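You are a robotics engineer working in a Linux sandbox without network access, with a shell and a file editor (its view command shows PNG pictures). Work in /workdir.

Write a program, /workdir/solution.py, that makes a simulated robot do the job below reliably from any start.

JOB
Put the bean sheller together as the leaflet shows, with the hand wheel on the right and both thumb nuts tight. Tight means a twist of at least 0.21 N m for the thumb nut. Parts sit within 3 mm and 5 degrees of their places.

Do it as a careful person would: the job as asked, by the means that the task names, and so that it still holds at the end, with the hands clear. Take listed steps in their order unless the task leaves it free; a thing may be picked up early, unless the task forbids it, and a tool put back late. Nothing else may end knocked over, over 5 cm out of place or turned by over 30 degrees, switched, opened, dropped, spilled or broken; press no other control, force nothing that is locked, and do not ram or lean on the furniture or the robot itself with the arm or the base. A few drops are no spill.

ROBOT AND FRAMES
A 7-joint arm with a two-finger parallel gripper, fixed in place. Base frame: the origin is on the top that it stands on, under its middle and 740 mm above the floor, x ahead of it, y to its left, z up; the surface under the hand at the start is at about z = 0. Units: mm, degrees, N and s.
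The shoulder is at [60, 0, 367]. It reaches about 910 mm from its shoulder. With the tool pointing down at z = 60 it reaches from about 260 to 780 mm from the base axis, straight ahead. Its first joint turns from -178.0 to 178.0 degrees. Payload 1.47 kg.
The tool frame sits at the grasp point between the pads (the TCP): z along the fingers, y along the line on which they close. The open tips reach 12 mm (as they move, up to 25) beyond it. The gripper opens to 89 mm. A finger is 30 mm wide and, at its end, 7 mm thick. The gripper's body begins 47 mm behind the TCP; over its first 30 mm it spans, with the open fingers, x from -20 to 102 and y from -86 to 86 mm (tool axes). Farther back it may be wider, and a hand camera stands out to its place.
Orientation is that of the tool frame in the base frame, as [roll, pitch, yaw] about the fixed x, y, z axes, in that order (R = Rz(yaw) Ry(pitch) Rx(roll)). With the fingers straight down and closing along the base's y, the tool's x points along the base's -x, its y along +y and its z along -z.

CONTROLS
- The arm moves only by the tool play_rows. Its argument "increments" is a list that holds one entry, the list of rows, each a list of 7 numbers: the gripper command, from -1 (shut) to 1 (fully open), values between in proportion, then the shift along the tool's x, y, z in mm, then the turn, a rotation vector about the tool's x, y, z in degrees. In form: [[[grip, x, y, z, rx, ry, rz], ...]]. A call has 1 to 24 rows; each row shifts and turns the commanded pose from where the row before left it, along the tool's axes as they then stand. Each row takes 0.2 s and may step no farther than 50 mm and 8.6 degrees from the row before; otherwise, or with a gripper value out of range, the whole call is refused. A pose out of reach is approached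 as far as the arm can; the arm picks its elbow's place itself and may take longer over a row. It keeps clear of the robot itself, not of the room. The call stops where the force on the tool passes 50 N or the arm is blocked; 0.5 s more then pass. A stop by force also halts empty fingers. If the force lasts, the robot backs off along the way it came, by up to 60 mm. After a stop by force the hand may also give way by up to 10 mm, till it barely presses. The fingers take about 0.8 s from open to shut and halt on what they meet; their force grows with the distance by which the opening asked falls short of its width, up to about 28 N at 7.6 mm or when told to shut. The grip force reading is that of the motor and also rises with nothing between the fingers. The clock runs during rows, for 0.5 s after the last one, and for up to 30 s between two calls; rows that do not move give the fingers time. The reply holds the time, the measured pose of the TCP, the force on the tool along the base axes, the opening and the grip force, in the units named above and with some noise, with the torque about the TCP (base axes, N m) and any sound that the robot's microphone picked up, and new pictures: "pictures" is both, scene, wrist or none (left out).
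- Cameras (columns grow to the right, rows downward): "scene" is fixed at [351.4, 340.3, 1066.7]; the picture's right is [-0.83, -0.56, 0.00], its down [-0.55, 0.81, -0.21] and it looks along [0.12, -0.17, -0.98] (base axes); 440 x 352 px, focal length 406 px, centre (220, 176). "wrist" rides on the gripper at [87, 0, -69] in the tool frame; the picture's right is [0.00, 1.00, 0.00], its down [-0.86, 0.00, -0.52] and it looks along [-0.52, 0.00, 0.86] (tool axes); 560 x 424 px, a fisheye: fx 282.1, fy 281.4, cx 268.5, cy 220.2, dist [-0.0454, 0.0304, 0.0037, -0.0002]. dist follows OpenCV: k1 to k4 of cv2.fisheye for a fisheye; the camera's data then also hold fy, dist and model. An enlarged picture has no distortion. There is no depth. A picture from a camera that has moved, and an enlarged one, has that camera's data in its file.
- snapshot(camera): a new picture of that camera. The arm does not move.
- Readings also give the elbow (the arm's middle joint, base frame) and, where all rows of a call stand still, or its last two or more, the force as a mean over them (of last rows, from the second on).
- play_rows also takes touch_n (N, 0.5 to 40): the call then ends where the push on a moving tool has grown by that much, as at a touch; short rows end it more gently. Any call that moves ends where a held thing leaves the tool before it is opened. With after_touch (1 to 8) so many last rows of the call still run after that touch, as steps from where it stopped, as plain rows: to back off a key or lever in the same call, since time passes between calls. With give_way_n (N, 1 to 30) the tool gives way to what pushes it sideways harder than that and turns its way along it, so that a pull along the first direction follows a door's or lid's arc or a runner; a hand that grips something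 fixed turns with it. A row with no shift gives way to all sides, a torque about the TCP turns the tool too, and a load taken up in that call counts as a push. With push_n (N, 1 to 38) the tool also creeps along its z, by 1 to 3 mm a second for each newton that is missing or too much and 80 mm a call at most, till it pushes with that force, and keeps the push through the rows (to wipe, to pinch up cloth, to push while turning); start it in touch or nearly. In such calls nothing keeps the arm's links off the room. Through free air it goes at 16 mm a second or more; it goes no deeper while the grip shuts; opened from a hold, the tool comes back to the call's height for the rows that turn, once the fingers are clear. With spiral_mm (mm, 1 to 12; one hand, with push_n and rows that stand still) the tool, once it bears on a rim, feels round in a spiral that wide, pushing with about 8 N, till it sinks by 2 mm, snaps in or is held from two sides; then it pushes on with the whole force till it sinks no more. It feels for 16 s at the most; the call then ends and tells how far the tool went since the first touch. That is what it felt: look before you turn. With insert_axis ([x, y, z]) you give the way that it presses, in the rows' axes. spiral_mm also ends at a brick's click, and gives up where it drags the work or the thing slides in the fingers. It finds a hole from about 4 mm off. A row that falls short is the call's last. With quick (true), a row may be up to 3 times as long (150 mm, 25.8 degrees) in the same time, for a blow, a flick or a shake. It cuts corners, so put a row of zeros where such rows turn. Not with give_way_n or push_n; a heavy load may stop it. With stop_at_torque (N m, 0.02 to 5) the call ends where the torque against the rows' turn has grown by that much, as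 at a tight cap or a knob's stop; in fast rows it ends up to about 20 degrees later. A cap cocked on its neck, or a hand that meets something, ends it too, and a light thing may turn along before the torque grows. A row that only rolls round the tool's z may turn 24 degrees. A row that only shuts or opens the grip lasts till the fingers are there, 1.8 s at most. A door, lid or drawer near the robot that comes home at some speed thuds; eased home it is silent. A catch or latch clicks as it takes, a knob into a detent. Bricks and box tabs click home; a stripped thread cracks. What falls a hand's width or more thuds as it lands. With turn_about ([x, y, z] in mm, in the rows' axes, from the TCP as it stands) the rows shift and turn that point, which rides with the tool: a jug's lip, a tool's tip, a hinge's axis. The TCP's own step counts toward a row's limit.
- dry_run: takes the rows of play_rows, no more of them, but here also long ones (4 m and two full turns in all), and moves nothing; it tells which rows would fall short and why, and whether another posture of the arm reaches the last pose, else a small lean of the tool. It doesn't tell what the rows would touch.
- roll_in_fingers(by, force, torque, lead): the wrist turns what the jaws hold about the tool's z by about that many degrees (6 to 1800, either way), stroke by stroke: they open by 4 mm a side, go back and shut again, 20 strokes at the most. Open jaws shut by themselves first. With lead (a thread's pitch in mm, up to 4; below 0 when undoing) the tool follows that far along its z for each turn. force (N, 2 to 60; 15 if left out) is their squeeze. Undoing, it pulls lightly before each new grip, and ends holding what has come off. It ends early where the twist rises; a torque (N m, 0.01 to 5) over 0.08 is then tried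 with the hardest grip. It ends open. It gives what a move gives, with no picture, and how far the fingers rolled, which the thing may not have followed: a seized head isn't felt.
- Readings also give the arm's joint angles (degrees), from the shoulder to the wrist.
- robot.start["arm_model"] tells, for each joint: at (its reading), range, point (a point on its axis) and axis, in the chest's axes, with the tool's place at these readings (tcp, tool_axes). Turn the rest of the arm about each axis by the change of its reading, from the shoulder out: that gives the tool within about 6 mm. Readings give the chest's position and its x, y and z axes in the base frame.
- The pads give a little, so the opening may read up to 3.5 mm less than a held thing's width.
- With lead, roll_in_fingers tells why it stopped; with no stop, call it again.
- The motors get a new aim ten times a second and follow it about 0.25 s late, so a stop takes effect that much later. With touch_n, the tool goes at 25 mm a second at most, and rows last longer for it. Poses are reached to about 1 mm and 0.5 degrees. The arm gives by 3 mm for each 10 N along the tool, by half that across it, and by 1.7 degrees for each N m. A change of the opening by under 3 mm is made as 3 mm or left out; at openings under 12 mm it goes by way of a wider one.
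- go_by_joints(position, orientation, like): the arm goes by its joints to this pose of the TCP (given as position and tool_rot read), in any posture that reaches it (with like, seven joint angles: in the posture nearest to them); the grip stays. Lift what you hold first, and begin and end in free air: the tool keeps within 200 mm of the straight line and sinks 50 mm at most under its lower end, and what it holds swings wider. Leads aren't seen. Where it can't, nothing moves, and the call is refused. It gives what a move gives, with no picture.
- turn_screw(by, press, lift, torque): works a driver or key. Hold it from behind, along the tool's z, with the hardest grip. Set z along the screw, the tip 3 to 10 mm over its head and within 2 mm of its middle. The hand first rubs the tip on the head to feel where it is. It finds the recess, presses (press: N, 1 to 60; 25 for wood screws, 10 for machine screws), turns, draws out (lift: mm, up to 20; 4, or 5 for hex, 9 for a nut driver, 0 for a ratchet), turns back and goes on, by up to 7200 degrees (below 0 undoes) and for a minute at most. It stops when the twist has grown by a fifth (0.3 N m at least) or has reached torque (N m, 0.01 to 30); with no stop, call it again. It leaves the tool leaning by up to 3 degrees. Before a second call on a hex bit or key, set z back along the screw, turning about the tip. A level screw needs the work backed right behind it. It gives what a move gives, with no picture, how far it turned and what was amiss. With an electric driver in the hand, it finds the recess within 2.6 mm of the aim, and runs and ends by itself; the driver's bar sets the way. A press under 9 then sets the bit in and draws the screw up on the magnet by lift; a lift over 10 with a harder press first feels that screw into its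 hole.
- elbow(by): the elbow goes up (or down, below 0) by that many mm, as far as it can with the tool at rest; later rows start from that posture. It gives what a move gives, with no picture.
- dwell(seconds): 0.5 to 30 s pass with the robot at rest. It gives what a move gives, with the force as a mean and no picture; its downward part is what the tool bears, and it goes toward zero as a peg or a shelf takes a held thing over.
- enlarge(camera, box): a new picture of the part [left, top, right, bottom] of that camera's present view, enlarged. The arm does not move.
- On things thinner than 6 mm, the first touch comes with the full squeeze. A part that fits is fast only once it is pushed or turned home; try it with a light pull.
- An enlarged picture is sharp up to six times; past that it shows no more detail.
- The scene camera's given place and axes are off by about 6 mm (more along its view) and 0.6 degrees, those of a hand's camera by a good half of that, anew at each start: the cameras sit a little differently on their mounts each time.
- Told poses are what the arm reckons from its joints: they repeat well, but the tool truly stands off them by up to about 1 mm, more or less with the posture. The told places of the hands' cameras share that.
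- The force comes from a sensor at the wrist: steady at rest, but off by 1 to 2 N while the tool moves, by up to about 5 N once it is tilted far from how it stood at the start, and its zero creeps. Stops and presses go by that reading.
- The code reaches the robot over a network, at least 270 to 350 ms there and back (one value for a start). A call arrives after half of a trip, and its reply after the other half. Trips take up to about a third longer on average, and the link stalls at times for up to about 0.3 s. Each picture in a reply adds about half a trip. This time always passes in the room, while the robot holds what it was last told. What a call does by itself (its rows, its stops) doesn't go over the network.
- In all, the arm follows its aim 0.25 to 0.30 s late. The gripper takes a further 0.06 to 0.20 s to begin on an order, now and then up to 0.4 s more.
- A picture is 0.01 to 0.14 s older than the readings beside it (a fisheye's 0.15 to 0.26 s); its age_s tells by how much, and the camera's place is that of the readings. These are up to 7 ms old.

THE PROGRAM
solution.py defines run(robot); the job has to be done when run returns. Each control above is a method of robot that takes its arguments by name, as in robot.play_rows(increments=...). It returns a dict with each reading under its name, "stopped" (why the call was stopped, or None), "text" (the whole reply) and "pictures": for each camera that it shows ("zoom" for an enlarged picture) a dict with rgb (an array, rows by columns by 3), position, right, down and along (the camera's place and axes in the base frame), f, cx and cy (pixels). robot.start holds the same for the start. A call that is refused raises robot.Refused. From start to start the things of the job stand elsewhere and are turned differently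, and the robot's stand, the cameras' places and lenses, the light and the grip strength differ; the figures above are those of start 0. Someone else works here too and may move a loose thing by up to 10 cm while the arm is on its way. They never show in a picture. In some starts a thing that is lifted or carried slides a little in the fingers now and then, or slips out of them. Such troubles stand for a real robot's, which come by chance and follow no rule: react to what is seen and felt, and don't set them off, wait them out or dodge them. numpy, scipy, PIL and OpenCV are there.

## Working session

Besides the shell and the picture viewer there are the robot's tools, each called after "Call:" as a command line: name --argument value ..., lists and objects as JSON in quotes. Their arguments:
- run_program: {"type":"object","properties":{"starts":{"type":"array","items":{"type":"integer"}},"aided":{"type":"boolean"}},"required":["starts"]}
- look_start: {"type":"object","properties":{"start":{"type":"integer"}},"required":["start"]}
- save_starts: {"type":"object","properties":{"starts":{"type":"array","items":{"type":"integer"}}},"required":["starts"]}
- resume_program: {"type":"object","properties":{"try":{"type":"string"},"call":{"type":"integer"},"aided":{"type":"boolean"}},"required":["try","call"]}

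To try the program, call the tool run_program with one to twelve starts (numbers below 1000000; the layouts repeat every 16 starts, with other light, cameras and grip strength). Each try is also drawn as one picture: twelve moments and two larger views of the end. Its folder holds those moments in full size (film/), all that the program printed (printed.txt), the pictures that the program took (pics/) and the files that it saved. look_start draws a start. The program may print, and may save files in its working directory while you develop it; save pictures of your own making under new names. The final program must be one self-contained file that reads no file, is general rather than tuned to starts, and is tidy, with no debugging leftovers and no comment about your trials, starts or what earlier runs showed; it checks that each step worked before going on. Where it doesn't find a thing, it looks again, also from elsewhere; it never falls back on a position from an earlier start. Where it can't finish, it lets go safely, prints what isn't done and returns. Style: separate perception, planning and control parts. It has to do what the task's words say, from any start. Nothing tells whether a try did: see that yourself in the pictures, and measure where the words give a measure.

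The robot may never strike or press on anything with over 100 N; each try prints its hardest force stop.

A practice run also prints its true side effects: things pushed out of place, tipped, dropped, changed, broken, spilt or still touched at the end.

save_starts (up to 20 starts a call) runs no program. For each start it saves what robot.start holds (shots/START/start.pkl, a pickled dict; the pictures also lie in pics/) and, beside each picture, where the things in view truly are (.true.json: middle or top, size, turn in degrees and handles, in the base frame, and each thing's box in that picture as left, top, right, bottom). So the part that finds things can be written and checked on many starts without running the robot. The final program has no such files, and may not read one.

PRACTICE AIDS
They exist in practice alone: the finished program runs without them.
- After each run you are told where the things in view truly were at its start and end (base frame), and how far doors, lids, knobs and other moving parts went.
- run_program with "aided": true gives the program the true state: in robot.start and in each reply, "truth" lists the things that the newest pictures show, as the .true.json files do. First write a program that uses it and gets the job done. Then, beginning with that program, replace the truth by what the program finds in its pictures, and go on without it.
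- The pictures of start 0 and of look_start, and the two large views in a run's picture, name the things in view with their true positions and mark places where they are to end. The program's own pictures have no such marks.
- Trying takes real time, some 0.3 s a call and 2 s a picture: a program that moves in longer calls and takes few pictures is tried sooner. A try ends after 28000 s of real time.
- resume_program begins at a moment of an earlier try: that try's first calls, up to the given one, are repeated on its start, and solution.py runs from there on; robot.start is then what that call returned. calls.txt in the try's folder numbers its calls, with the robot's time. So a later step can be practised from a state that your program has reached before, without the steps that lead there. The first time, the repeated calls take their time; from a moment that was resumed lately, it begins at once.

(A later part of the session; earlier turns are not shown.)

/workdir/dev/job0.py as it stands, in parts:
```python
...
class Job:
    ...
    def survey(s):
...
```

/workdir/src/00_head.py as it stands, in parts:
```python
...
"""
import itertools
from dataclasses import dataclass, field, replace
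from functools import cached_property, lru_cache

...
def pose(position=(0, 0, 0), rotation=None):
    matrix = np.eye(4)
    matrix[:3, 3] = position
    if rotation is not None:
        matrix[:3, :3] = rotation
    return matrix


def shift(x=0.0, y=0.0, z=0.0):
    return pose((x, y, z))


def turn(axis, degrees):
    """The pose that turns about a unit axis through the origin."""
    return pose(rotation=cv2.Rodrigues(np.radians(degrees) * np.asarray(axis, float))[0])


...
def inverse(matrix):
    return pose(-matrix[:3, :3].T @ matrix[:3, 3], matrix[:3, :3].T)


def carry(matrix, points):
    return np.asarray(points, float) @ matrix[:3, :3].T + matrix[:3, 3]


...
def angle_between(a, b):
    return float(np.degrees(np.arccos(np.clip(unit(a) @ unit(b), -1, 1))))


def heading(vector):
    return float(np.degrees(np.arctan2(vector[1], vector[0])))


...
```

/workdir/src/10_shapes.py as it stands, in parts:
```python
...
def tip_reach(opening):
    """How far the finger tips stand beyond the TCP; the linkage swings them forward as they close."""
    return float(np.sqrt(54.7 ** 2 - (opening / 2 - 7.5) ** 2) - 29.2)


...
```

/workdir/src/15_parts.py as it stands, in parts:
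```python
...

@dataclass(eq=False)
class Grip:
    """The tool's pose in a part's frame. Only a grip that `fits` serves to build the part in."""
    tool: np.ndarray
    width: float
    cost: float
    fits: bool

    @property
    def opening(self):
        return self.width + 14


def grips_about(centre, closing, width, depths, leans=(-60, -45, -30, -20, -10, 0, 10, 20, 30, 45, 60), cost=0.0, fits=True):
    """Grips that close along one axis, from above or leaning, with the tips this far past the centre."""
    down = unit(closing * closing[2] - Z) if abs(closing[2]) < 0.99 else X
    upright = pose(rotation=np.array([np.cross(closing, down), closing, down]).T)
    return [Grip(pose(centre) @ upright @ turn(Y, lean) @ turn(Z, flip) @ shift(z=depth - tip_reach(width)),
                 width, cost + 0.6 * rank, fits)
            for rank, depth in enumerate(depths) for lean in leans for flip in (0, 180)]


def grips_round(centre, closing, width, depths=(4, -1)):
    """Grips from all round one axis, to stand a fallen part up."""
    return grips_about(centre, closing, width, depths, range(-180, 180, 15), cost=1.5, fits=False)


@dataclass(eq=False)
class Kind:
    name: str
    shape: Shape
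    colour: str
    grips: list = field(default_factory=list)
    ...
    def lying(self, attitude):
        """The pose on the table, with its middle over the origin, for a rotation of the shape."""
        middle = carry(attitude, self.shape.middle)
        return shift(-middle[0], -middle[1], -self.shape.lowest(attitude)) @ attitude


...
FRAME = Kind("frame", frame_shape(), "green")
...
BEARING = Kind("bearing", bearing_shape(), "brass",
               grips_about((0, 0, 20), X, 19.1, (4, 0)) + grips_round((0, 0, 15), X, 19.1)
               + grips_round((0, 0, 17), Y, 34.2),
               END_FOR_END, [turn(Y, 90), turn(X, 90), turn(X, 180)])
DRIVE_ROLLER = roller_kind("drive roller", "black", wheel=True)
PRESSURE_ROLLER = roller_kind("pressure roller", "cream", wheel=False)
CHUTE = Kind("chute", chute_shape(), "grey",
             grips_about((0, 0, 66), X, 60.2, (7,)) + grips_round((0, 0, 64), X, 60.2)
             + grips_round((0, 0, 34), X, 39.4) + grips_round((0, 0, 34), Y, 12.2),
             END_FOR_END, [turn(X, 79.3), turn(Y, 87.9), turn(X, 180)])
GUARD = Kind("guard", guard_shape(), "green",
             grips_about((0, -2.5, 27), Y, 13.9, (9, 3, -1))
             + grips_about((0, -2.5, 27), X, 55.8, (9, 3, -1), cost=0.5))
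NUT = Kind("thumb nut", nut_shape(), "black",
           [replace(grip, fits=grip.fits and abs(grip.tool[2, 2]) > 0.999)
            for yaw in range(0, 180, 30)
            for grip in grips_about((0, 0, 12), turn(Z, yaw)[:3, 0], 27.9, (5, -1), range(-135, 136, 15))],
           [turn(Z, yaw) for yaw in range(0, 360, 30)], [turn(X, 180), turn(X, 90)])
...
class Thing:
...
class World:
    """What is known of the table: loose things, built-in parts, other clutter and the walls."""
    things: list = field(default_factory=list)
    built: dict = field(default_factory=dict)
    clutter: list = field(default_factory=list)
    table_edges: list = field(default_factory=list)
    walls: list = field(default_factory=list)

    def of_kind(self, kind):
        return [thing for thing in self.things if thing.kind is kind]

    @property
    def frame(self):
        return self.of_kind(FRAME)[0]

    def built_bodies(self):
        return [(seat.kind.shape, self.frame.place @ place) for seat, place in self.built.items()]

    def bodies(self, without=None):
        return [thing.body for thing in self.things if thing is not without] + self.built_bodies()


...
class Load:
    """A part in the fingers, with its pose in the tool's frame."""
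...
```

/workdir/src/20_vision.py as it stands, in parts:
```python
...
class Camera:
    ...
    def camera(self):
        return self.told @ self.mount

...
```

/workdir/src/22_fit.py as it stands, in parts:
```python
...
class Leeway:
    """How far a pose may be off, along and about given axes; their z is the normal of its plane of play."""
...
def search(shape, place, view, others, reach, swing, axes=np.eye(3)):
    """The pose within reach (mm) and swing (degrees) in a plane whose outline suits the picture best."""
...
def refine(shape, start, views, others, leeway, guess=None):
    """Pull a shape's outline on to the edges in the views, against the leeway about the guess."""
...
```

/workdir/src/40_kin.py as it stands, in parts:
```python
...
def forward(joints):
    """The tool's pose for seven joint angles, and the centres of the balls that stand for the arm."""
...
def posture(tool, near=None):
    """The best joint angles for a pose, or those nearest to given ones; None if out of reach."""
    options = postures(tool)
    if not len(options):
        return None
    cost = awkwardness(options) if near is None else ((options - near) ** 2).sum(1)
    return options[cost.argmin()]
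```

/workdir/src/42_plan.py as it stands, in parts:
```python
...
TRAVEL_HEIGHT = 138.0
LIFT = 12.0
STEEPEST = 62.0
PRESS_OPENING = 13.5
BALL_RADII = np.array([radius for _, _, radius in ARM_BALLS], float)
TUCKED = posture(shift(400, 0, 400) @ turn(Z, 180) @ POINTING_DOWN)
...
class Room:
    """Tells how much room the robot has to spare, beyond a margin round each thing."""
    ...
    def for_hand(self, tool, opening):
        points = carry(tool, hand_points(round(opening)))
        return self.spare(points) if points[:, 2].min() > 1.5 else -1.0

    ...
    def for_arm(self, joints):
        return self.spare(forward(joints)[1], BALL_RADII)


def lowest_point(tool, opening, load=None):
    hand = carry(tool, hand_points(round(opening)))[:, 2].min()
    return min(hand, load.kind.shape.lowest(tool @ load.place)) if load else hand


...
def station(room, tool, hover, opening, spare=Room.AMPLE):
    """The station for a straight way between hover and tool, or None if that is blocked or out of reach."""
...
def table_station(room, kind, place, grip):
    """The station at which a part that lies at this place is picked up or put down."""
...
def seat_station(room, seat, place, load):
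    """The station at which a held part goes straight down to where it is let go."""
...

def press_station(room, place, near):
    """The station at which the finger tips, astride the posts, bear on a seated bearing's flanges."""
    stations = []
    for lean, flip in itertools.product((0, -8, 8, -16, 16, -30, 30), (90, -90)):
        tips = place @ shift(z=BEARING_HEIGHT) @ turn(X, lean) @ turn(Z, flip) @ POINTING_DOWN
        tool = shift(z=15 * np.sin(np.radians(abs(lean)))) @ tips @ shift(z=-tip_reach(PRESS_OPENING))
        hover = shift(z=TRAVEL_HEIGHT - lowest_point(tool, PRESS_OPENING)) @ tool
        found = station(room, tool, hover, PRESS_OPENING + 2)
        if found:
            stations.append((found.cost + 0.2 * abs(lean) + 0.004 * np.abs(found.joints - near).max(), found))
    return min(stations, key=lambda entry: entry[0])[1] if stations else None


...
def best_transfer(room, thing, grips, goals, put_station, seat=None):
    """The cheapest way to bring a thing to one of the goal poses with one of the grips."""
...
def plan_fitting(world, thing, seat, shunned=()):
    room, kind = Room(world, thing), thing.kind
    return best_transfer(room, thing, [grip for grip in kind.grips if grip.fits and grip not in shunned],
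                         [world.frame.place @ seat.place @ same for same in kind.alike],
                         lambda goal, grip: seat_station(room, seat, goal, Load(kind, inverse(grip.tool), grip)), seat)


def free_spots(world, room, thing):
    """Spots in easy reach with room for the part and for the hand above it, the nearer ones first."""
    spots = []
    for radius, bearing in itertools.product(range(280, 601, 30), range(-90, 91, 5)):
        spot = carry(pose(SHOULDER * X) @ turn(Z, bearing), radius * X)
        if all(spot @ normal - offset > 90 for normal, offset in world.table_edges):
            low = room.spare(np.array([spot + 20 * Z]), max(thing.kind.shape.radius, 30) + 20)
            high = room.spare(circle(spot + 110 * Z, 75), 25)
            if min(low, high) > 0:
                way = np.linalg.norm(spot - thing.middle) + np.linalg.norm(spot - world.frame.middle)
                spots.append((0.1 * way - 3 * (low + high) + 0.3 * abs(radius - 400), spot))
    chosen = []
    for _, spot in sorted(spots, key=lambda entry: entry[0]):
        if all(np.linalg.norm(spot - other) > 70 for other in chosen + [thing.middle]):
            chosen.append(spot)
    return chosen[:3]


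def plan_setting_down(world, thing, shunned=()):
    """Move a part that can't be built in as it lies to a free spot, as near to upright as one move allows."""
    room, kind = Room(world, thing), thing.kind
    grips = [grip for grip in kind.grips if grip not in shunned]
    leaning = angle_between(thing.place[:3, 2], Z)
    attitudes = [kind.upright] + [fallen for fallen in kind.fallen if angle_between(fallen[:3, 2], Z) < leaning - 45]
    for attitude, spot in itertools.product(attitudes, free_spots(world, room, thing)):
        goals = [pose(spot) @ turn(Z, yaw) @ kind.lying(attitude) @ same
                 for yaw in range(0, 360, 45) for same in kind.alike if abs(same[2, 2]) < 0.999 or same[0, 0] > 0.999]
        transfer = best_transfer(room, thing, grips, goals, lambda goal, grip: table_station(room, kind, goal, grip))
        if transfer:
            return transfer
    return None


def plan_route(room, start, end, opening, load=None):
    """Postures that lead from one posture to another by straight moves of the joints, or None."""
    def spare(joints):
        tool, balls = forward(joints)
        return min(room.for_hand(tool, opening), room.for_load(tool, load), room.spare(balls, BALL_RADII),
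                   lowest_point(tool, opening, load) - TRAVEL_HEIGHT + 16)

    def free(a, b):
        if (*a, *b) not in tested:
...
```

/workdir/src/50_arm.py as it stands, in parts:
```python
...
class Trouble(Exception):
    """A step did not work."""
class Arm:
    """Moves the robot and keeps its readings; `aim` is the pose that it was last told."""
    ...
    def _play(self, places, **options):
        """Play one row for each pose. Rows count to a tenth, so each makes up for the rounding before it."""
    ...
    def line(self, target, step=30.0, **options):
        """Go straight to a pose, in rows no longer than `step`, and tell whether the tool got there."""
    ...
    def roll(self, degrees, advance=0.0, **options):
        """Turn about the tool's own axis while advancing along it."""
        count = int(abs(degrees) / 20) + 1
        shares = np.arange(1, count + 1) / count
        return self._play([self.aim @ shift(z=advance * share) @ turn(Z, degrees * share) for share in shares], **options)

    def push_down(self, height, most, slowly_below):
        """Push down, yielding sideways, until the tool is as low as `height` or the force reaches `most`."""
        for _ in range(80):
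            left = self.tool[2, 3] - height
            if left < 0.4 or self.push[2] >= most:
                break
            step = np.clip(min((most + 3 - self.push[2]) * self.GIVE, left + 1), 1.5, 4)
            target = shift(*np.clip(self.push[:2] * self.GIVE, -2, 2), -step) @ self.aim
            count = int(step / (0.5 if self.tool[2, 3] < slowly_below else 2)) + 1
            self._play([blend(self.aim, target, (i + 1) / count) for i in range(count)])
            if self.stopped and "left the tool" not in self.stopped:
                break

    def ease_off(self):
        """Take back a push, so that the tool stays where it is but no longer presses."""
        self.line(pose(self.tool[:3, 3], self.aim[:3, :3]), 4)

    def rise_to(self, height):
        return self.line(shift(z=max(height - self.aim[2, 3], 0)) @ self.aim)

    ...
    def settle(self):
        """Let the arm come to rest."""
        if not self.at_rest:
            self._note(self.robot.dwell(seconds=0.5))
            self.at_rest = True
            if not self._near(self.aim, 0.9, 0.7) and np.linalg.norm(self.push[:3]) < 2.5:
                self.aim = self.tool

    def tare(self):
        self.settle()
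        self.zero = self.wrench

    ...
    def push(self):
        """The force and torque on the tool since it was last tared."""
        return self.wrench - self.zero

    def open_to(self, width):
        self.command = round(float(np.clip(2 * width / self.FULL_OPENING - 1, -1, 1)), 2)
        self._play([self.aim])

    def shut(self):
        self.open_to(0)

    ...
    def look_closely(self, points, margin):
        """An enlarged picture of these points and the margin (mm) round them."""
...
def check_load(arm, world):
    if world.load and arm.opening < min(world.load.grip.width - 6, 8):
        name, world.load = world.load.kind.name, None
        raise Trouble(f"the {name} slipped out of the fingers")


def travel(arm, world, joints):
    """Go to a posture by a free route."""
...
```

```bash
cd /workdir && python3 - <<'EOF'
import re
p='src/15_parts.py';s=open(p).read()
load=s[s.index('@dataclass\nclass Load:'):]
s=s[:s.index('@dataclass\nclass Load:')].rstrip()+'\n'
s=s.replace('@dataclass\nclass World:',load.rstrip()+'\n\n\n@dataclass\nclass World:')
s=s.replace('''    walls: list = field(default_factory=list)
''','''    walls: list = field(default_factory=list)
    load: Load = None
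''')
s=s.replace('"""What is known of the table: loose things, built-in parts, other clutter and the walls."""','"""What is known: loose things, built-in parts, other clutter, the table, the walls and what the hand holds."""')
open(p,'w').write(s)

p='src/42_plan.py';s=open(p).read()
s=s.replace('''def press_station(room, place, near):''','''def deepest_push(room, tool, load):
    """How near to a seated pose the tool may push a part that drags, and so slides back in the fingers."""
    return next(height for height in range(-5, 80) if room.for_hand(shift(z=height) @ tool, load.grip.width + 8) > 0)


def press_station(room, place, near):''')
s=s.replace('''@dataclass
class Transfer:''','''def plan_strokes(room, place):
    """The station at which the strokes on a thumb nut begin, and how many degrees each may turn."""
    middle = posture(place @ shift(z=NUT_TIPS + tip_reach(NUT_OPENING - 7)) @ POINTING_DOWN)
    for yaw in range(0, 360, 45):
        middle = posture(place @ shift(z=NUT_TIPS + tip_reach(NUT_OPENING - 7)) @ turn(Z, yaw) @ POINTING_DOWN)
        if middle is not None and abs(middle[6]) < 60:
            break
    else:
        return None, 0
    tools = [forward(np.r_[middle[:6], angle])[0] for angle in range(-130, 131, 10)]
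    runs = [list(run) for free, run in itertools.groupby(tools, lambda tool: room.for_hand(tool, NUT_OPENING) > 0) if free]
    for run in sorted(runs, key=len, reverse=True):
        for first, tool in enumerate(run[:-3]):
            hover = shift(z=TRAVEL_HEIGHT - lowest_point(tool, NUT_OPENING)) @ tool
            found = station(room, tool, hover, NUT_OPENING)
            if found:
                return found, 10 * (len(run) - first - 1)
    return None, 0


@dataclass
class Transfer:''')
s=s.replace('''    middle = posture(place @ shift(z=NUT_TIPS + tip_reach(NUT_OPENING - 7)) @ POINTING_DOWN)
''','')
s=s.replace('''PRESS_OPENING = 13.5
''','''LOOK_HEIGHT = 330.0
PRESS_OPENING = 13.5
NUT_OPENING = 35.0
NUT_TIPS = 7.0  # mm of the finger tips over the foot of a tight nut
''')
s=s.replace('''def free_spots(world, room, thing):
    """Spots in easy reach with room for the part and for the hand above it, the nearer ones first."""''','''def free_spots(world, room, thing):
    """Spots in easy reach with room for the part and for the hand above it, the nearer ones first."""''')
a=s.index('def plan_setting_down');b=s.index('def plan_route')
s=s[:a]+'''def resting_poses(kind, attitude, spot):
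    return [pose(spot) @ turn(Z, yaw) @ kind.lying(attitude) @ same
            for yaw in range(0, 360, 45) for same in kind.alike if abs(same[2, 2]) < 0.999 or same[0, 0] > 0.999]


def plan_setting_down(world, thing, shunned=()):
    """Move a part that can't be built in as it lies to a free spot, as near to upright as one move allows."""
    room, kind = Room(world, thing), thing.kind
    grips = [grip for grip in kind.grips if grip not in shunned]
    leaning = angle_between(thing.place[:3, 2], Z)
    attitudes = [kind.upright] + [fallen for fallen in kind.fallen if angle_between(fallen[:3, 2], Z) < leaning - 45]
    for attitude, spot in itertools.product(attitudes, free_spots(world, room, thing)):
        transfer = best_transfer(room, thing, grips, resting_poses(kind, attitude, spot),
                                 lambda goal, grip: table_station(room, kind, goal, grip))
        if transfer:
            return transfer
    return None


def plan_putting_aside(world, tool):
    """A pose on the table for the held part, and the station for it; None if there is no room."""
    room, kind = Room(world), world.load.kind
    grip = replace(world.load.grip, tool=inverse(world.load.place))
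    spots = free_spots(world, room, Thing(kind, tool @ world.load.place))
    for attitude, spot in itertools.product([kind.upright] + kind.fallen, spots):
        options = [(goal, table_station(room, kind, goal, grip)) for goal in resting_poses(kind, attitude, spot)]
        if any(found for _, found in options):
            return min((option for option in options if option[1]), key=lambda option: option[1].cost)
    return None


def over_table(azimuth, radius, height):
    """The tool pointing down at a place given about the arm's first axis, with the camera to its left."""
    return pose(SHOULDER * X) @ turn(Z, azimuth) @ shift(radius, 0, height) @ turn(Z, 90) @ POINTING_DOWN


def lookouts(room, target, opening):
    """Postures from which the hand camera sees a point well, each from another side."""
    way, found = target - SHOULDER, []
    radius = np.clip(np.hypot(*way[:2]), 330, 600)
    bases = [posture(over_table(heading(way) + aside, radius - back, LOOK_HEIGHT))
             for back, aside in ((0, 0), (80, 0), (0, 15), (0, -15), (160, 0), (0, 30), (0, -30))]
    for last in (0, 120, -120, 60, -60):
        for joints in (np.r_[base[:6], last] for base in bases if base is not None):
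            tool = forward(joints)[0]
            right, down, along = carry(inverse(tool @ CAMERA_ON_TOOL), target)
            in_view = -0.8 * along < down < 0.1 * along and np.hypot(right, down) < along
            if in_view and min(room.for_hand(tool, opening), room.for_arm(joints)) > 10:
                found.append(joints)
                break
    return found


'''+s[b:]
open(p,'w').write(s)
EOF
cat > src/55_scout.py <<'EOF'


# --------------------------------------------------------------------------
# Control: looking for things and measuring them
# --------------------------------------------------------------------------

class Scout:
    """Takes the pictures that keep the world up to date."""
    CONVINCING = 0.45  # the share of a shape's edges that a picture has to bear out

    def __init__(self, arm, world):
        self.arm, self.world = arm, world

    def held(self):
        load = self.world.load
        return [(load.kind.shape, self.arm.tool @ load.place)] if load else []

    def calibrate(self):
        """Find the camera's true seat on the hand, from pictures of the frame."""
        frame, views = self.world.frame, []
        for joints in sorted(lookouts(Room(self.world), frame.middle, self.arm.opening)[:3], key=lambda j: -j[6]):
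            travel(self.arm, self.world, joints)
            views.append(self.arm.look_closely(carry(frame.place, FRAME.shape.corners), 16))
        self.arm.camera.mount, frame.place = calibrate(FRAME.shape, frame.place, views)

    def measure(self, thing):
        """Measure a thing afresh from where the hand is."""
        shape, others = thing.kind.shape, self.world.bodies(thing) + self.held()
        view = self.arm.look_closely(carry(thing.place, shape.corners), 14)
        fit = refine(shape, search(shape, thing.place, view, others, 9, 6), [view], others, ON_TABLE)
        if fit.support < self.CONVINCING:
            raise Trouble(f"the {thing.kind.name} is not where it was")
        thing.place = fit.place

    def measure_load(self):
        """Measure how the held part sits between the pads."""
        self.arm.settle()
        (shape, guess), = self.held()
        view, axes = self.arm.look_closely(carry(guess, shape.corners), 14), self.arm.tool[:3, [2, 0, 1]]
        for reach, swing in ((6, 8), (14, 30)):
            fit = refine(shape, search(shape, guess, view, (), reach, swing, axes), [view], (),
                         Leeway((4, 4, 0.5), (0.7, 0.7, 4), axes))
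            if fit.support >= self.CONVINCING:
                self.world.load.place = inverse(self.arm.tool) @ fit.place
                return
        raise Trouble(f"the {self.world.load.kind.name} has moved in the fingers")

    def align(self):
        """Measure the held part and the frame just under it in one picture, where their errors cancel."""
        self.arm.settle()
        frame, ((shape, guess),) = self.world.frame, self.held()
        corners = carry(guess, shape.corners)
        view = self.arm.look_closely(np.vstack([corners, corners - 11 * Z]), 16)
        fit = refine(shape, guess, [view], self.world.bodies(),
                     Leeway((1, 1, 0.5), (0.7, 0.7, 1.5), self.arm.tool[:3, [2, 0, 1]]))
        if fit.support < self.CONVINCING:
            return self.measure_load()
        self.world.load.place = inverse(self.arm.tool) @ fit.place
        frame.place = refine(FRAME.shape, frame.place, [view], self.world.bodies(frame) + self.held(),
                             Leeway((1, 1, 0.3), (0.03, 0.03, 0.1))).place

    def inspect(self, seat, place):
        """How far a part stands over its pose `place` in the frame, or None if it is not there."""
        shape, seated = seat.kind.shape, self.world.frame.place @ place
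        others = [self.world.frame.body] + [(other.kind.shape, self.world.frame.place @ there)
                                            for other, there in self.world.built.items() if other is not seat]
        corners = carry(seated, shape.corners)
        view = self.arm.look_closely(np.vstack([corners, corners + 10 * Z]), 14)
        fits = [refine(shape, shift(z=height) @ seated, [view], others, Leeway((0.5, 0.5, 2), (1.5, 1.5, 1.5)))
                for height in np.arange(0, seat.entry, 3)]
        fit = max(fits, key=lambda fit: fit.support)
        if fit.support < self.CONVINCING:
            return None
        return carry(fit.place, shape.middle)[2] - carry(seated, shape.middle)[2]
EOF
cat > src/60_job.py <<'EOF'


# --------------------------------------------------------------------------
# The job
# --------------------------------------------------------------------------

class Job:
    ATTEMPTS = 8
    FIRM_PUSH = 42.0
    SNUG, TIGHT_ENOUGH, TIGHT = 0.12, 0.26, 0.33  # N m
    FEELING_OFFSETS = [(0, 0), (0, 0), (0.8, 0), (-0.8, 0), (0, 1), (0, -1), (1.6, 0), (-1.6, 0)]

    def __init__(self, robot):
        self.arm, self.world = Arm(robot), World()
        self.scout = Scout(self.arm, self.world)
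        self.shunned = []

    def assemble(self):
        """Build the parts in, in the leaflet's order, and return the seats that are not done."""
        for done, seat in enumerate(SEATS):
            if not self.fill(seat, look_first=done == 0):
                return SEATS[done:]
        return []

    def fill(self, seat, look_first):
        for _ in range(self.ATTEMPTS):
            try:
                if look_first:
                    self.take_stock(seat)
                look_first = False
                if seat not in self.world.built:
                    self.bring(seat)
                if seat in self.world.built:
                    self.secure(seat)
                    return True
            except Trouble as trouble:
                print(f"{seat.name}: {trouble}")
                look_first = True
        return False

    def take_stock(self, seat):
        self.back_out()
        self.scout.survey()
        if self.world.load:
            self.put_aside()

    def back_out(self):
        """Go straight up to where the hand is free to travel."""
        arm = self.arm
        arm.rise_to(arm.aim[2, 3] + TRAVEL_HEIGHT - lowest_point(arm.aim, arm.opening, self.world.load))

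    # Moving a part

    def bring(self, seat):
        """Take a part to its seat or, if none lies well for that, lay one down in a better way."""
        parts = self.world.of_kind(seat.kind)
        if not parts:
            raise Trouble(f"no {seat.kind.name} is to be seen")
        transfers = [plan for part in parts if (plan := plan_fitting(self.world, part, seat, self.shunned))]
        transfers = transfers or [plan for part in parts if (plan := plan_setting_down(self.world, part, self.shunned))]
        if not transfers:
            self.shunned = []
            raise Trouble(f"the {seat.kind.name} is out of reach")
        transfer = min(transfers, key=lambda plan: plan.cost)
        self.pick(transfer.thing, transfer.grip, transfer.pick)
        if transfer.seat:
            self.build_in(seat, inverse(self.world.frame.place) @ transfer.goal, transfer.put)
        else:
            self.set_down(transfer.goal, transfer.put)

    def pick(self, thing, grip, planned):
        arm, world = self.arm, self.world
        travel(arm, world, planned.joints)
        arm.open_to(grip.opening)
        self.scout.measure(thing)
        tool = thing.place @ grip.tool
        hover = tool @ inverse(planned.tool) @ planned.hover
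        arm.line(hover)
        if not (arm.line(tool @ shift(z=-45), 20) and arm.line(tool, 10, touch_n=5)):
            self.shunned.append(grip)
            arm.line(hover)
            raise Trouble(f"the hand met something on its way to the {thing.kind.name}")
        arm.shut()
        if not -4.5 < arm.opening - grip.width < 2.5:
            arm.open_to(grip.opening)
            arm.line(hover)
            raise Trouble(f"the fingers missed the {thing.kind.name}")
        world.things.remove(thing)
        world.load = Load(thing.kind, inverse(grip.tool), grip)
        lifted = arm.line(shift(z=LIFT) @ tool, 6) and arm.line(hover)
        check_load(arm, world)
        if not lifted:
            raise Trouble(f"the {thing.kind.name} did not come free")

    def let_go(self):
        self.arm.open_to(self.world.load.grip.width + 8)
        self.world.load = None

    def set_down(self, goal, planned):
        arm, world = self.arm, self.world
        travel(arm, world, planned.joints)
        with suppress(Trouble):
            self.scout.measure_load()
        kind, tool = world.load.kind, goal @ inverse(world.load.place)
        hover = tool @ inverse(planned.tool) @ planned.hover
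        arm.line(hover)
        arm.line(shift(z=LIFT) @ tool, 20)
        arm.line(shift(z=-6) @ tool, 3, touch_n=4)
        check_load(arm, world)
        self.let_go()
        world.things.append(Thing(kind, goal))
        arm.line(hover)

    def put_aside(self):
        with suppress(Trouble):
            self.scout.measure_load()
        plan = plan_putting_aside(self.world, self.arm.tool)
        if plan is None:
            raise Trouble(f"there is no room to put the {self.world.load.kind.name} down")
        self.set_down(*plan)

    # Building a part in

    def build_in(self, seat, place, planned):
        """Lower the held part to its pose `place` in the frame, feeling about if it does not enter."""
        arm, world = self.arm, self.world
        travel(arm, world, planned.joints)
        self.scout.measure_load()
        self.scout.measure(world.frame)
        found = seat_station(Room(world), seat, world.frame.place @ place, world.load)
        if not (found and arm.line(found.hover)):
            check_load(arm, world)
            raise Trouble(f"the {seat.kind.name} can't go in as it is held")
        for offset in self.FEELING_OFFSETS:
            arm.line(shift(z=seat.entry + 3) @ self.seated_tool(place), 20)
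            check_load(arm, world)
            self.scout.align()
            entered = self.lower(seat, self.seated_tool(shift(*offset) @ place))
            check_load(arm, world)
            if entered:
                self.let_go()
                world.built[seat] = place
                return self.back_out()
            arm.rise_to(self.seated_tool(place)[2, 3] + seat.entry + 3)
        raise Trouble(f"the {seat.kind.name} does not go in")

    def seated_tool(self, place):
        return self.world.frame.place @ place @ inverse(self.world.load.place)

    def lower(self, seat, seated):
        """Go down towards the tool's pose for the seated part, and tell whether the part went in."""
        arm = self.arm
        arm.line(shift(z=seat.entry + 2) @ seated)
        arm.tare()
        arm.line(shift(z=-1.5) @ seated, 3, touch_n=4)
        if seat.kind is BEARING:
            deepest = deepest_push(Room(self.world), seated, self.world.load)
            arm.push_down(seated[2, 3] + deepest, self.FIRM_PUSH, slowly_below=seated[2, 3] + 6)
            arm.ease_off()
        return arm.tool[2, 3] - seated[2, 3] < seat.entered

    def secure(self, seat):
        """See that a part sits right, after pressing it home or tightening it if it needs that."""
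        height = self.inspect(seat)
        if seat.kind is NUT:
            self.tighten(seat)
            height = self.inspect(seat)
        elif seat.kind is BEARING and height > 1.2:
            self.press_home(seat)
            height = self.inspect(seat)
        if height > 2.5:
            raise Trouble(f"it stands {height:.0f} mm too high")

    def inspect(self, seat):
        arm, world = self.arm, self.world
        middle = carry(world.frame.place @ world.built[seat], seat.kind.shape.middle)
        if np.linalg.norm(arm.tool[:3, 3] - middle) > 150:
            travel(arm, world, lookouts(Room(world), middle, arm.opening)[0])
        self.scout.measure(world.frame)
        height = self.scout.inspect(seat, world.built[seat])
        if height is None:
            del world.built[seat]
            raise Trouble("it is not in its place")
        return height

    def press_home(self, seat):
        arm, world = self.arm, self.world
        found = press_station(Room(world), world.frame.place @ world.built[seat], arm.joints)
        if not found:
            raise Trouble("the fingers can't reach it to press it")
        travel(arm, world, found.joints)
        arm.open_to(PRESS_OPENING)
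        arm.line(shift(z=seat.entry - 12) @ found.tool)
        arm.tare()
        arm.line(shift(z=-3) @ found.tool, 3, touch_n=4)
        arm.push_down(found.tool[2, 3] - 3, self.FIRM_PUSH, slowly_below=found.tool[2, 3] + 5)
        arm.ease_off()
        arm.line(found.hover)
        arm.open_to(30)

    # Tightening a nut

    def tighten(self, seat):
        arm, world = self.arm, self.world
        start, sweep = plan_strokes(Room(world), world.frame.place @ seat.place)
        if not start:
            raise Trouble("the fingers can't reach it to turn it")
        travel(arm, world, start.joints)
        arm.open_to(NUT_OPENING)
        if not arm.line(start.tool, 5, touch_n=5):
            raise Trouble("the fingers do not go round it")
        snug = False
        for _ in range(int(3600 / sweep) + 6):
            arm.tare()
            arm.shut()
            if arm.opening < 20:
                break
            if snug:
                twist_held = self.draw_up(sweep)
                snug = twist_held > self.SNUG / 2
                if twist_held >= self.TIGHT_ENOUGH:
                    arm.open_to(NUT_OPENING)
                    return self.back_out()
            else:
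                snug = not arm.roll(sweep, 1.3 * sweep / 360, stop_at_torque=self.SNUG)
            arm.open_to(NUT_OPENING)
            arm.roll_back(start.tool)
        arm.open_to(NUT_OPENING)
        raise Trouble("it does not get tight")

    def draw_up(self, sweep):
        """Turn on in small steps until the nut is tight, and return the greatest twist that it held."""
        most = 0.0
        for _ in range(min(int(sweep / 3), 16)):
            self.arm.roll(3)
            most = max(most, self.arm.push[5])
            if most >= self.TIGHT:
                break
        return most

    # Leaving

    def withdraw(self):
        """Put down what is still held and take the hand well clear."""
        self.back_out()
        if self.world.load:
            with suppress(Trouble):
                self.put_aside()
        self.arm.rise_to(self.arm.aim[2, 3] + 100)


def run(robot):
    job = Job(robot)
    undone = job.assemble()
    job.withdraw()
    if undone:
        print("Not done:", ", ".join(seat.name for seat in undone))
    else:
        print("The bean sheller is assembled and both thumb nuts are tight.")
EOF
python3 - <<'EOF'
p='/workdir/src/00_head.py';s=open(p).read()
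s=s.replace("import itertools\n","import itertools\nfrom contextlib import suppress\n")
open(p,'w').write(s)
p='/workdir/src/15_parts.py';s=open(p).read()
a=s.index('@dataclass(eq=False)\nclass Seat');b=s.index('@dataclass(eq=False)\nclass Thing')
s=s[:a]+'''@dataclass(eq=False)
class Seat:
    """Where a part belongs in the frame, and heights over that: where it starts to enter, under which it
    has surely entered, and where it is let go at the least."""
    name: str
    kind: Kind
    place: np.ndarray
    entry: float
    entered: float = 2.0
    release: float = 0.0


def bearing_seats(name, floor):
    entry = POST_TOP - floor
    return [Seat(f"{side} {name} bearing", BEARING, shift(x, SLOT_Y, floor), entry, entry - 14, entry - 19)
            for side, x in (("left", -POST_X), ("right", POST_X))]


def roller_seat(kind, floor):
    return Seat(kind.name, kind, shift(0, SLOT_Y, floor + SHAFT_HEIGHT), 23.0, 3.0)


UPPER_FLOOR = SLOT_FLOOR + BEARING_HEIGHT
SEATS = [*bearing_seats("lower", SLOT_FLOOR), roller_seat(DRIVE_ROLLER, SLOT_FLOOR),
         *bearing_seats("upper", UPPER_FLOOR), roller_seat(PRESSURE_ROLLER, UPPER_FLOOR),
         Seat("chute", CHUTE, shift(0, SOCKET_Y, SOCKET_FLOOR), 13.0),
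         Seat("guard", GUARD, shift(0, STUD_Y - GUARD_HOLE_Y, POST_TOP), STUD_TOP - POST_TOP),
         *[Seat(f"{side} thumb nut", NUT, shift(x, STUD_Y, NUT_FLOOR), STUD_TOP - NUT_FLOOR, 9.0)
           for side, x in (("left", -POST_X), ("right", POST_X))]]


'''+s[b:]
open(p,'w').write(s)
p='/workdir/src/50_arm.py';s=open(p).read()
s=s.replace('''    def push_down(self''','''    def roll_back(self, start):
        """Go back to a pose from which the tool has rolled on, by the way that it came."""
        rolled = (heading((inverse(start) @ self.aim)[:3, 0]) + 30) % 360 - 30
        count = int(abs(rolled) / 22) + 1
        drift = self.aim @ turn(Z, -rolled)
        self._play([drift @ turn(Z, rolled * share) for share in np.linspace(1, 0, count + 1)[1:]] + [start])

    def push_down(self''')
open(p,'w').write(s)
EOF
python3 -c "import sys;print(sys.version)"; grep -n "mean force\|mean" runs/025*/log.txt | head -3; sed -n 1,60p runs/025*/log.txt | cut -c1-200 | tail -42
```

```text
3.13.15 (main, Aug  5 2026, 12:25:43) [GCC 15.3.0]
turn 585.5 [330.7, 110.3, 141.2] [-1.9, 0.8, 2.1] [0.04, -0.16, 0.01] 27.1 139 8  
     [([331.0, 111.0, 123.0], -79.0)]
back 590.7 [330.7, 109.8, 140.9] [0.1, -0.1, 0.3] [0.03, 0.01, -0.01] 37.2 -128 -34  
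turn 596.1 [330.9, 110.8, 140.5] [0.8, 3.2, 1.9] [0.04, 0.05, 0.01] 28.1 140 8  
     [([331.0, 111.0, 123.0], 1.0)]
back 601.1 [330.2, 109.9, 139.5] [0.2, 0.0, 0.3] [0.02, 0.03, -0.01] 36.7 -128 -33  
turn 605.8 [331.8, 109.9, 139.0] [2.6, -1.3, 0.5] [0.05, -0.05, -0.27] 26.9 64 0 stopped in row 12: the torque grew by the amount asked; the commanded  
     [([331.0, 111.0, 122.0], 154.0)]
clock: 605.8
position: [331.8, 109.9, 139.0]
tool_rot: [-179.9, -0.1, -41.6]
force: [2.6, -1.3, 0.5]
moment: [0.05, -0.05, -0.27]
grip_width: 26.9
grip_force: 28.3
joint angles: [21.7, -9.6, 0.3, 164.9, 0.0, 24.5, 63.7]
elbow: [63.0, 0.9, 665.0]
joints allow a turn about the tool's z of: [120.0, -250.0]
chest position: [-0.1, 0.1, 367.0]
chest axes: [[1.0, 0.0, 0.0], [0.0, 1.0, 0.0], [0.0, 0.0, 1.0]]
stops so far: 1, the hardest at 77 N
stopped in row 12: the torque grew by the amount asked; the commanded pose is now the measured one
fine 607.5 [331.7, 109.9, 139.0] [3.3, -1.8, 0.3] [0.01, -0.03, 0.34] 26.9 66 1  
fine 608.5 [331.6, 109.9, 139.0] [3.2, -2.2, 0.9] [-0.01, 0.0, 0.39] 26.9 69 1  
fine 609.6 [331.5, 110.0, 139.0] [4.2, -1.7, 0.4] [-0.08, -0.08, 0.39] 27.1 71 2  
fine 610.6 [331.4, 110.0, 139.0] [3.6, -1.6, 0.4] [0.0, 0.06, 0.36] 27.1 74 2  
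fine 611.8 [331.3, 110.1, 139.0] [2.7, -2.6, 1.6] [-0.06, 0.04, 0.4] 27.1 77 3  
fine 612.8 [331.2, 109.9, 139.1] [1.4, 0.0, 1.7] [-0.12, 0.22, 0.41] 27.1 80 3  
fine 613.9 [331.1, 109.9, 139.1] [0.5, 0.6, 0.7] [-0.03, 0.03, 0.44] 27.6 82 3  
fine 615.0 [331.1, 110.1, 139.1] [-0.3, -0.2, 1.2] [-0.01, 0.05, 0.39] 27.6 85 4  
fine 616.1 [331.0, 110.2, 139.1] [-0.1, -0.3, 0.7] [0.02, -0.02, 0.35] 27.6 88 4  
fine 617.1 [330.9, 110.4, 139.0] [0.0, 0.2, 0.9] [0.01, 0.03, 0.3] 28.1 91 5  
fine 618.2 [330.9, 110.4, 139.0] [0.3, 0.5, 0.3] [0.02, -0.14, 0.23] 28.1 94 5  
fine 619.5 [330.8, 110.8, 138.9] [0.5, 0.3, 0.2] [0.07, -0.14, 0.2] 27.6 97 6  
fine 620.5 [330.8, 111.1, 138.9] [-0.5, 0.2, 2.0] [-0.05, 0.15, 0.14] 27.6 100 6  
fine 621.6 [330.8, 111.1, 138.9] [0.3, 0.4, 0.4] [0.02, -0.07, 0.23] 27.1 103 7  
fine 622.7 [330.8, 111.2, 138.9] [-0.1, 0.4, 1.0] [-0.06, 0.05, 0.32] 27.1 106 7  
fine 623.8 [330.8, 110.9, 138.9] [0.0, -0.1, 0.3] [0.0, 0.0, 0.47] 27.1 108 8  
fine 624.9 [330.8, 111.2, 138.9] [0.5, -0.6, 0.9] [0.01, 0.06, 0.56] 27.1 111 8  
fine 626.0 [330.8, 111.3, 138.9] [-0.2, 0.4, 1.6] [0.02, 0.11, 0.37] 27.6 114 9  
fine 627.1 [330.8, 110.7, 139.0] [0.6, 0.2, 0.5] [-0.03, 0.06, 0.32] 27.6 117 9  
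fine 628.2 [330.8, 110.8, 139.0] [-0.2, 0.0, 0.7] [0.01, 0.0, 0.35] 27.6 120 9  
```

```bash
cd /workdir && wc -l src/* && python3 - <<'EOF'
exec(open('lib.py').read())
S=load('024_start111')
for t in S[5]['truth'][:4]: print(t)
for t in S[-1]['truth']: print(t)
EOF
```

```text
  168 src/00_head.py
  110 src/10_shapes.py
  158 src/15_parts.py
  201 src/20_vision.py
  110 src/22_fit.py
   79 src/40_kin.py
  313 src/42_plan.py
  167 src/50_arm.py
   74 src/55_scout.py
  259 src/60_job.py
 1639 total
{'name': 'sheller frame', 'centre': [350.0, 175.0, 63.0], 'size': [190.0, 120.0, 125.0], 'yaw': 99.0, 'tilt': 0, 'foot_top_z': [0.0, 125.0]}
{'name': 'roller bearing', 'centre': [380.0, 437.0, 14.0], 'size': [19.0, 34.0, 28.0], 'yaw': 85.0, 'tilt': 0, 'foot_top_z': [0.0, 28.0]}
{'name': 'roller bearing', 'centre': [421.0, 370.0, 14.0], 'size': [19.0, 34.0, 28.0], 'yaw': 26.0, 'tilt': 0, 'foot_top_z': [0.0, 28.0]}
{'name': 'roller bearing', 'centre': [346.0, 340.0, 14.0], 'size': [19.0, 34.0, 28.0], 'yaw': -174.0, 'tilt': 0, 'foot_top_z': [0.0, 28.0]}
{'name': 'sheller frame', 'centre': [349.0, 174.0, 63.0], 'size': [190.0, 120.0, 125.0], 'yaw': 98.0, 'tilt': 0, 'foot_top_z': [0.0, 125.0]}
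{'name': 'roller bearing', 'centre': [330.0, 232.0, 86.0], 'size': [19.0, 34.0, 28.0], 'yaw': 99.0, 'tilt': 0, 'foot_top_z': [72.0, 100.0]}
{'name': 'roller bearing', 'centre': [348.0, 113.0, 86.0], 'size': [19.0, 34.0, 28.0], 'yaw': -82.0, 'tilt': 0, 'foot_top_z': [72.0, 100.0]}
{'name': 'roller bearing', 'centre': [330.0, 232.0, 58.0], 'size': [19.0, 34.0, 28.0], 'yaw': 98.0, 'tilt': 0, 'foot_top_z': [44.0, 72.0]}
{'name': 'roller bearing', 'centre': [348.0, 113.0, 58.0], 'size': [19.0, 34.0, 28.0], 'yaw': -82.0, 'tilt': 0, 'foot_top_z': [44.0, 72.0]}
{'name': 'drive roller', 'centre': [338.0, 181.0, 63.0], 'size': [160.0, 64.0, 64.0], 'yaw': 99.0, 'tilt': 9, 'foot_top_z': [26.0, 99.0]}
{'name': 'pressure roller', 'centre': [339.0, 172.0, 91.0], 'size': [144.0, 27.0, 27.0], 'yaw': 98.0, 'tilt': 9, 'foot_top_z': [76.0, 106.0]}
{'name': 'feed chute', 'centre': [379.0, 179.0, 51.0], 'size': [60.0, 44.0, 73.0], 'yaw': -82.0, 'tilt': 0, 'foot_top_z': [14.0, 87.0]}
{'name': 'finger guard', 'centre': [338.0, 171.0, 119.0], 'size': [144.0, 55.0, 36.0], 'yaw': 98.0, 'tilt': 0, 'foot_top_z': [101.0, 137.0]}
{'name': 'thumb nut', 'centre': [329.0, 110.0, 122.0], 'size': [28.0, 28.0, 18.0], 'yaw': -71.0, 'tilt': 0, 'foot_top_z': [113.0, 131.0]}
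{'name': 'thumb nut', 'centre': [311.0, 229.0, 122.0], 'size': [28.0, 28.0, 18.0], 'yaw': 175.0, 'tilt': 0, 'foot_top_z': [113.0, 131.0]}
{'name': 'sheller leaflet', 'centre': [582.0, 227.0, 133.0], 'size': [420.0, 193.0, 265.0], 'yaw': -90.0, 'tilt': 0, 'foot_top_z': [0.0, 265.0]}
{'name': 'roller rest', 'centre': [273.0, -68.0, 20.0], 'size': [140.0, 124.0, 39.0], 'yaw': -74.0, 'tilt': 0, 'foot_top_z': [0.0, 39.0]}
```

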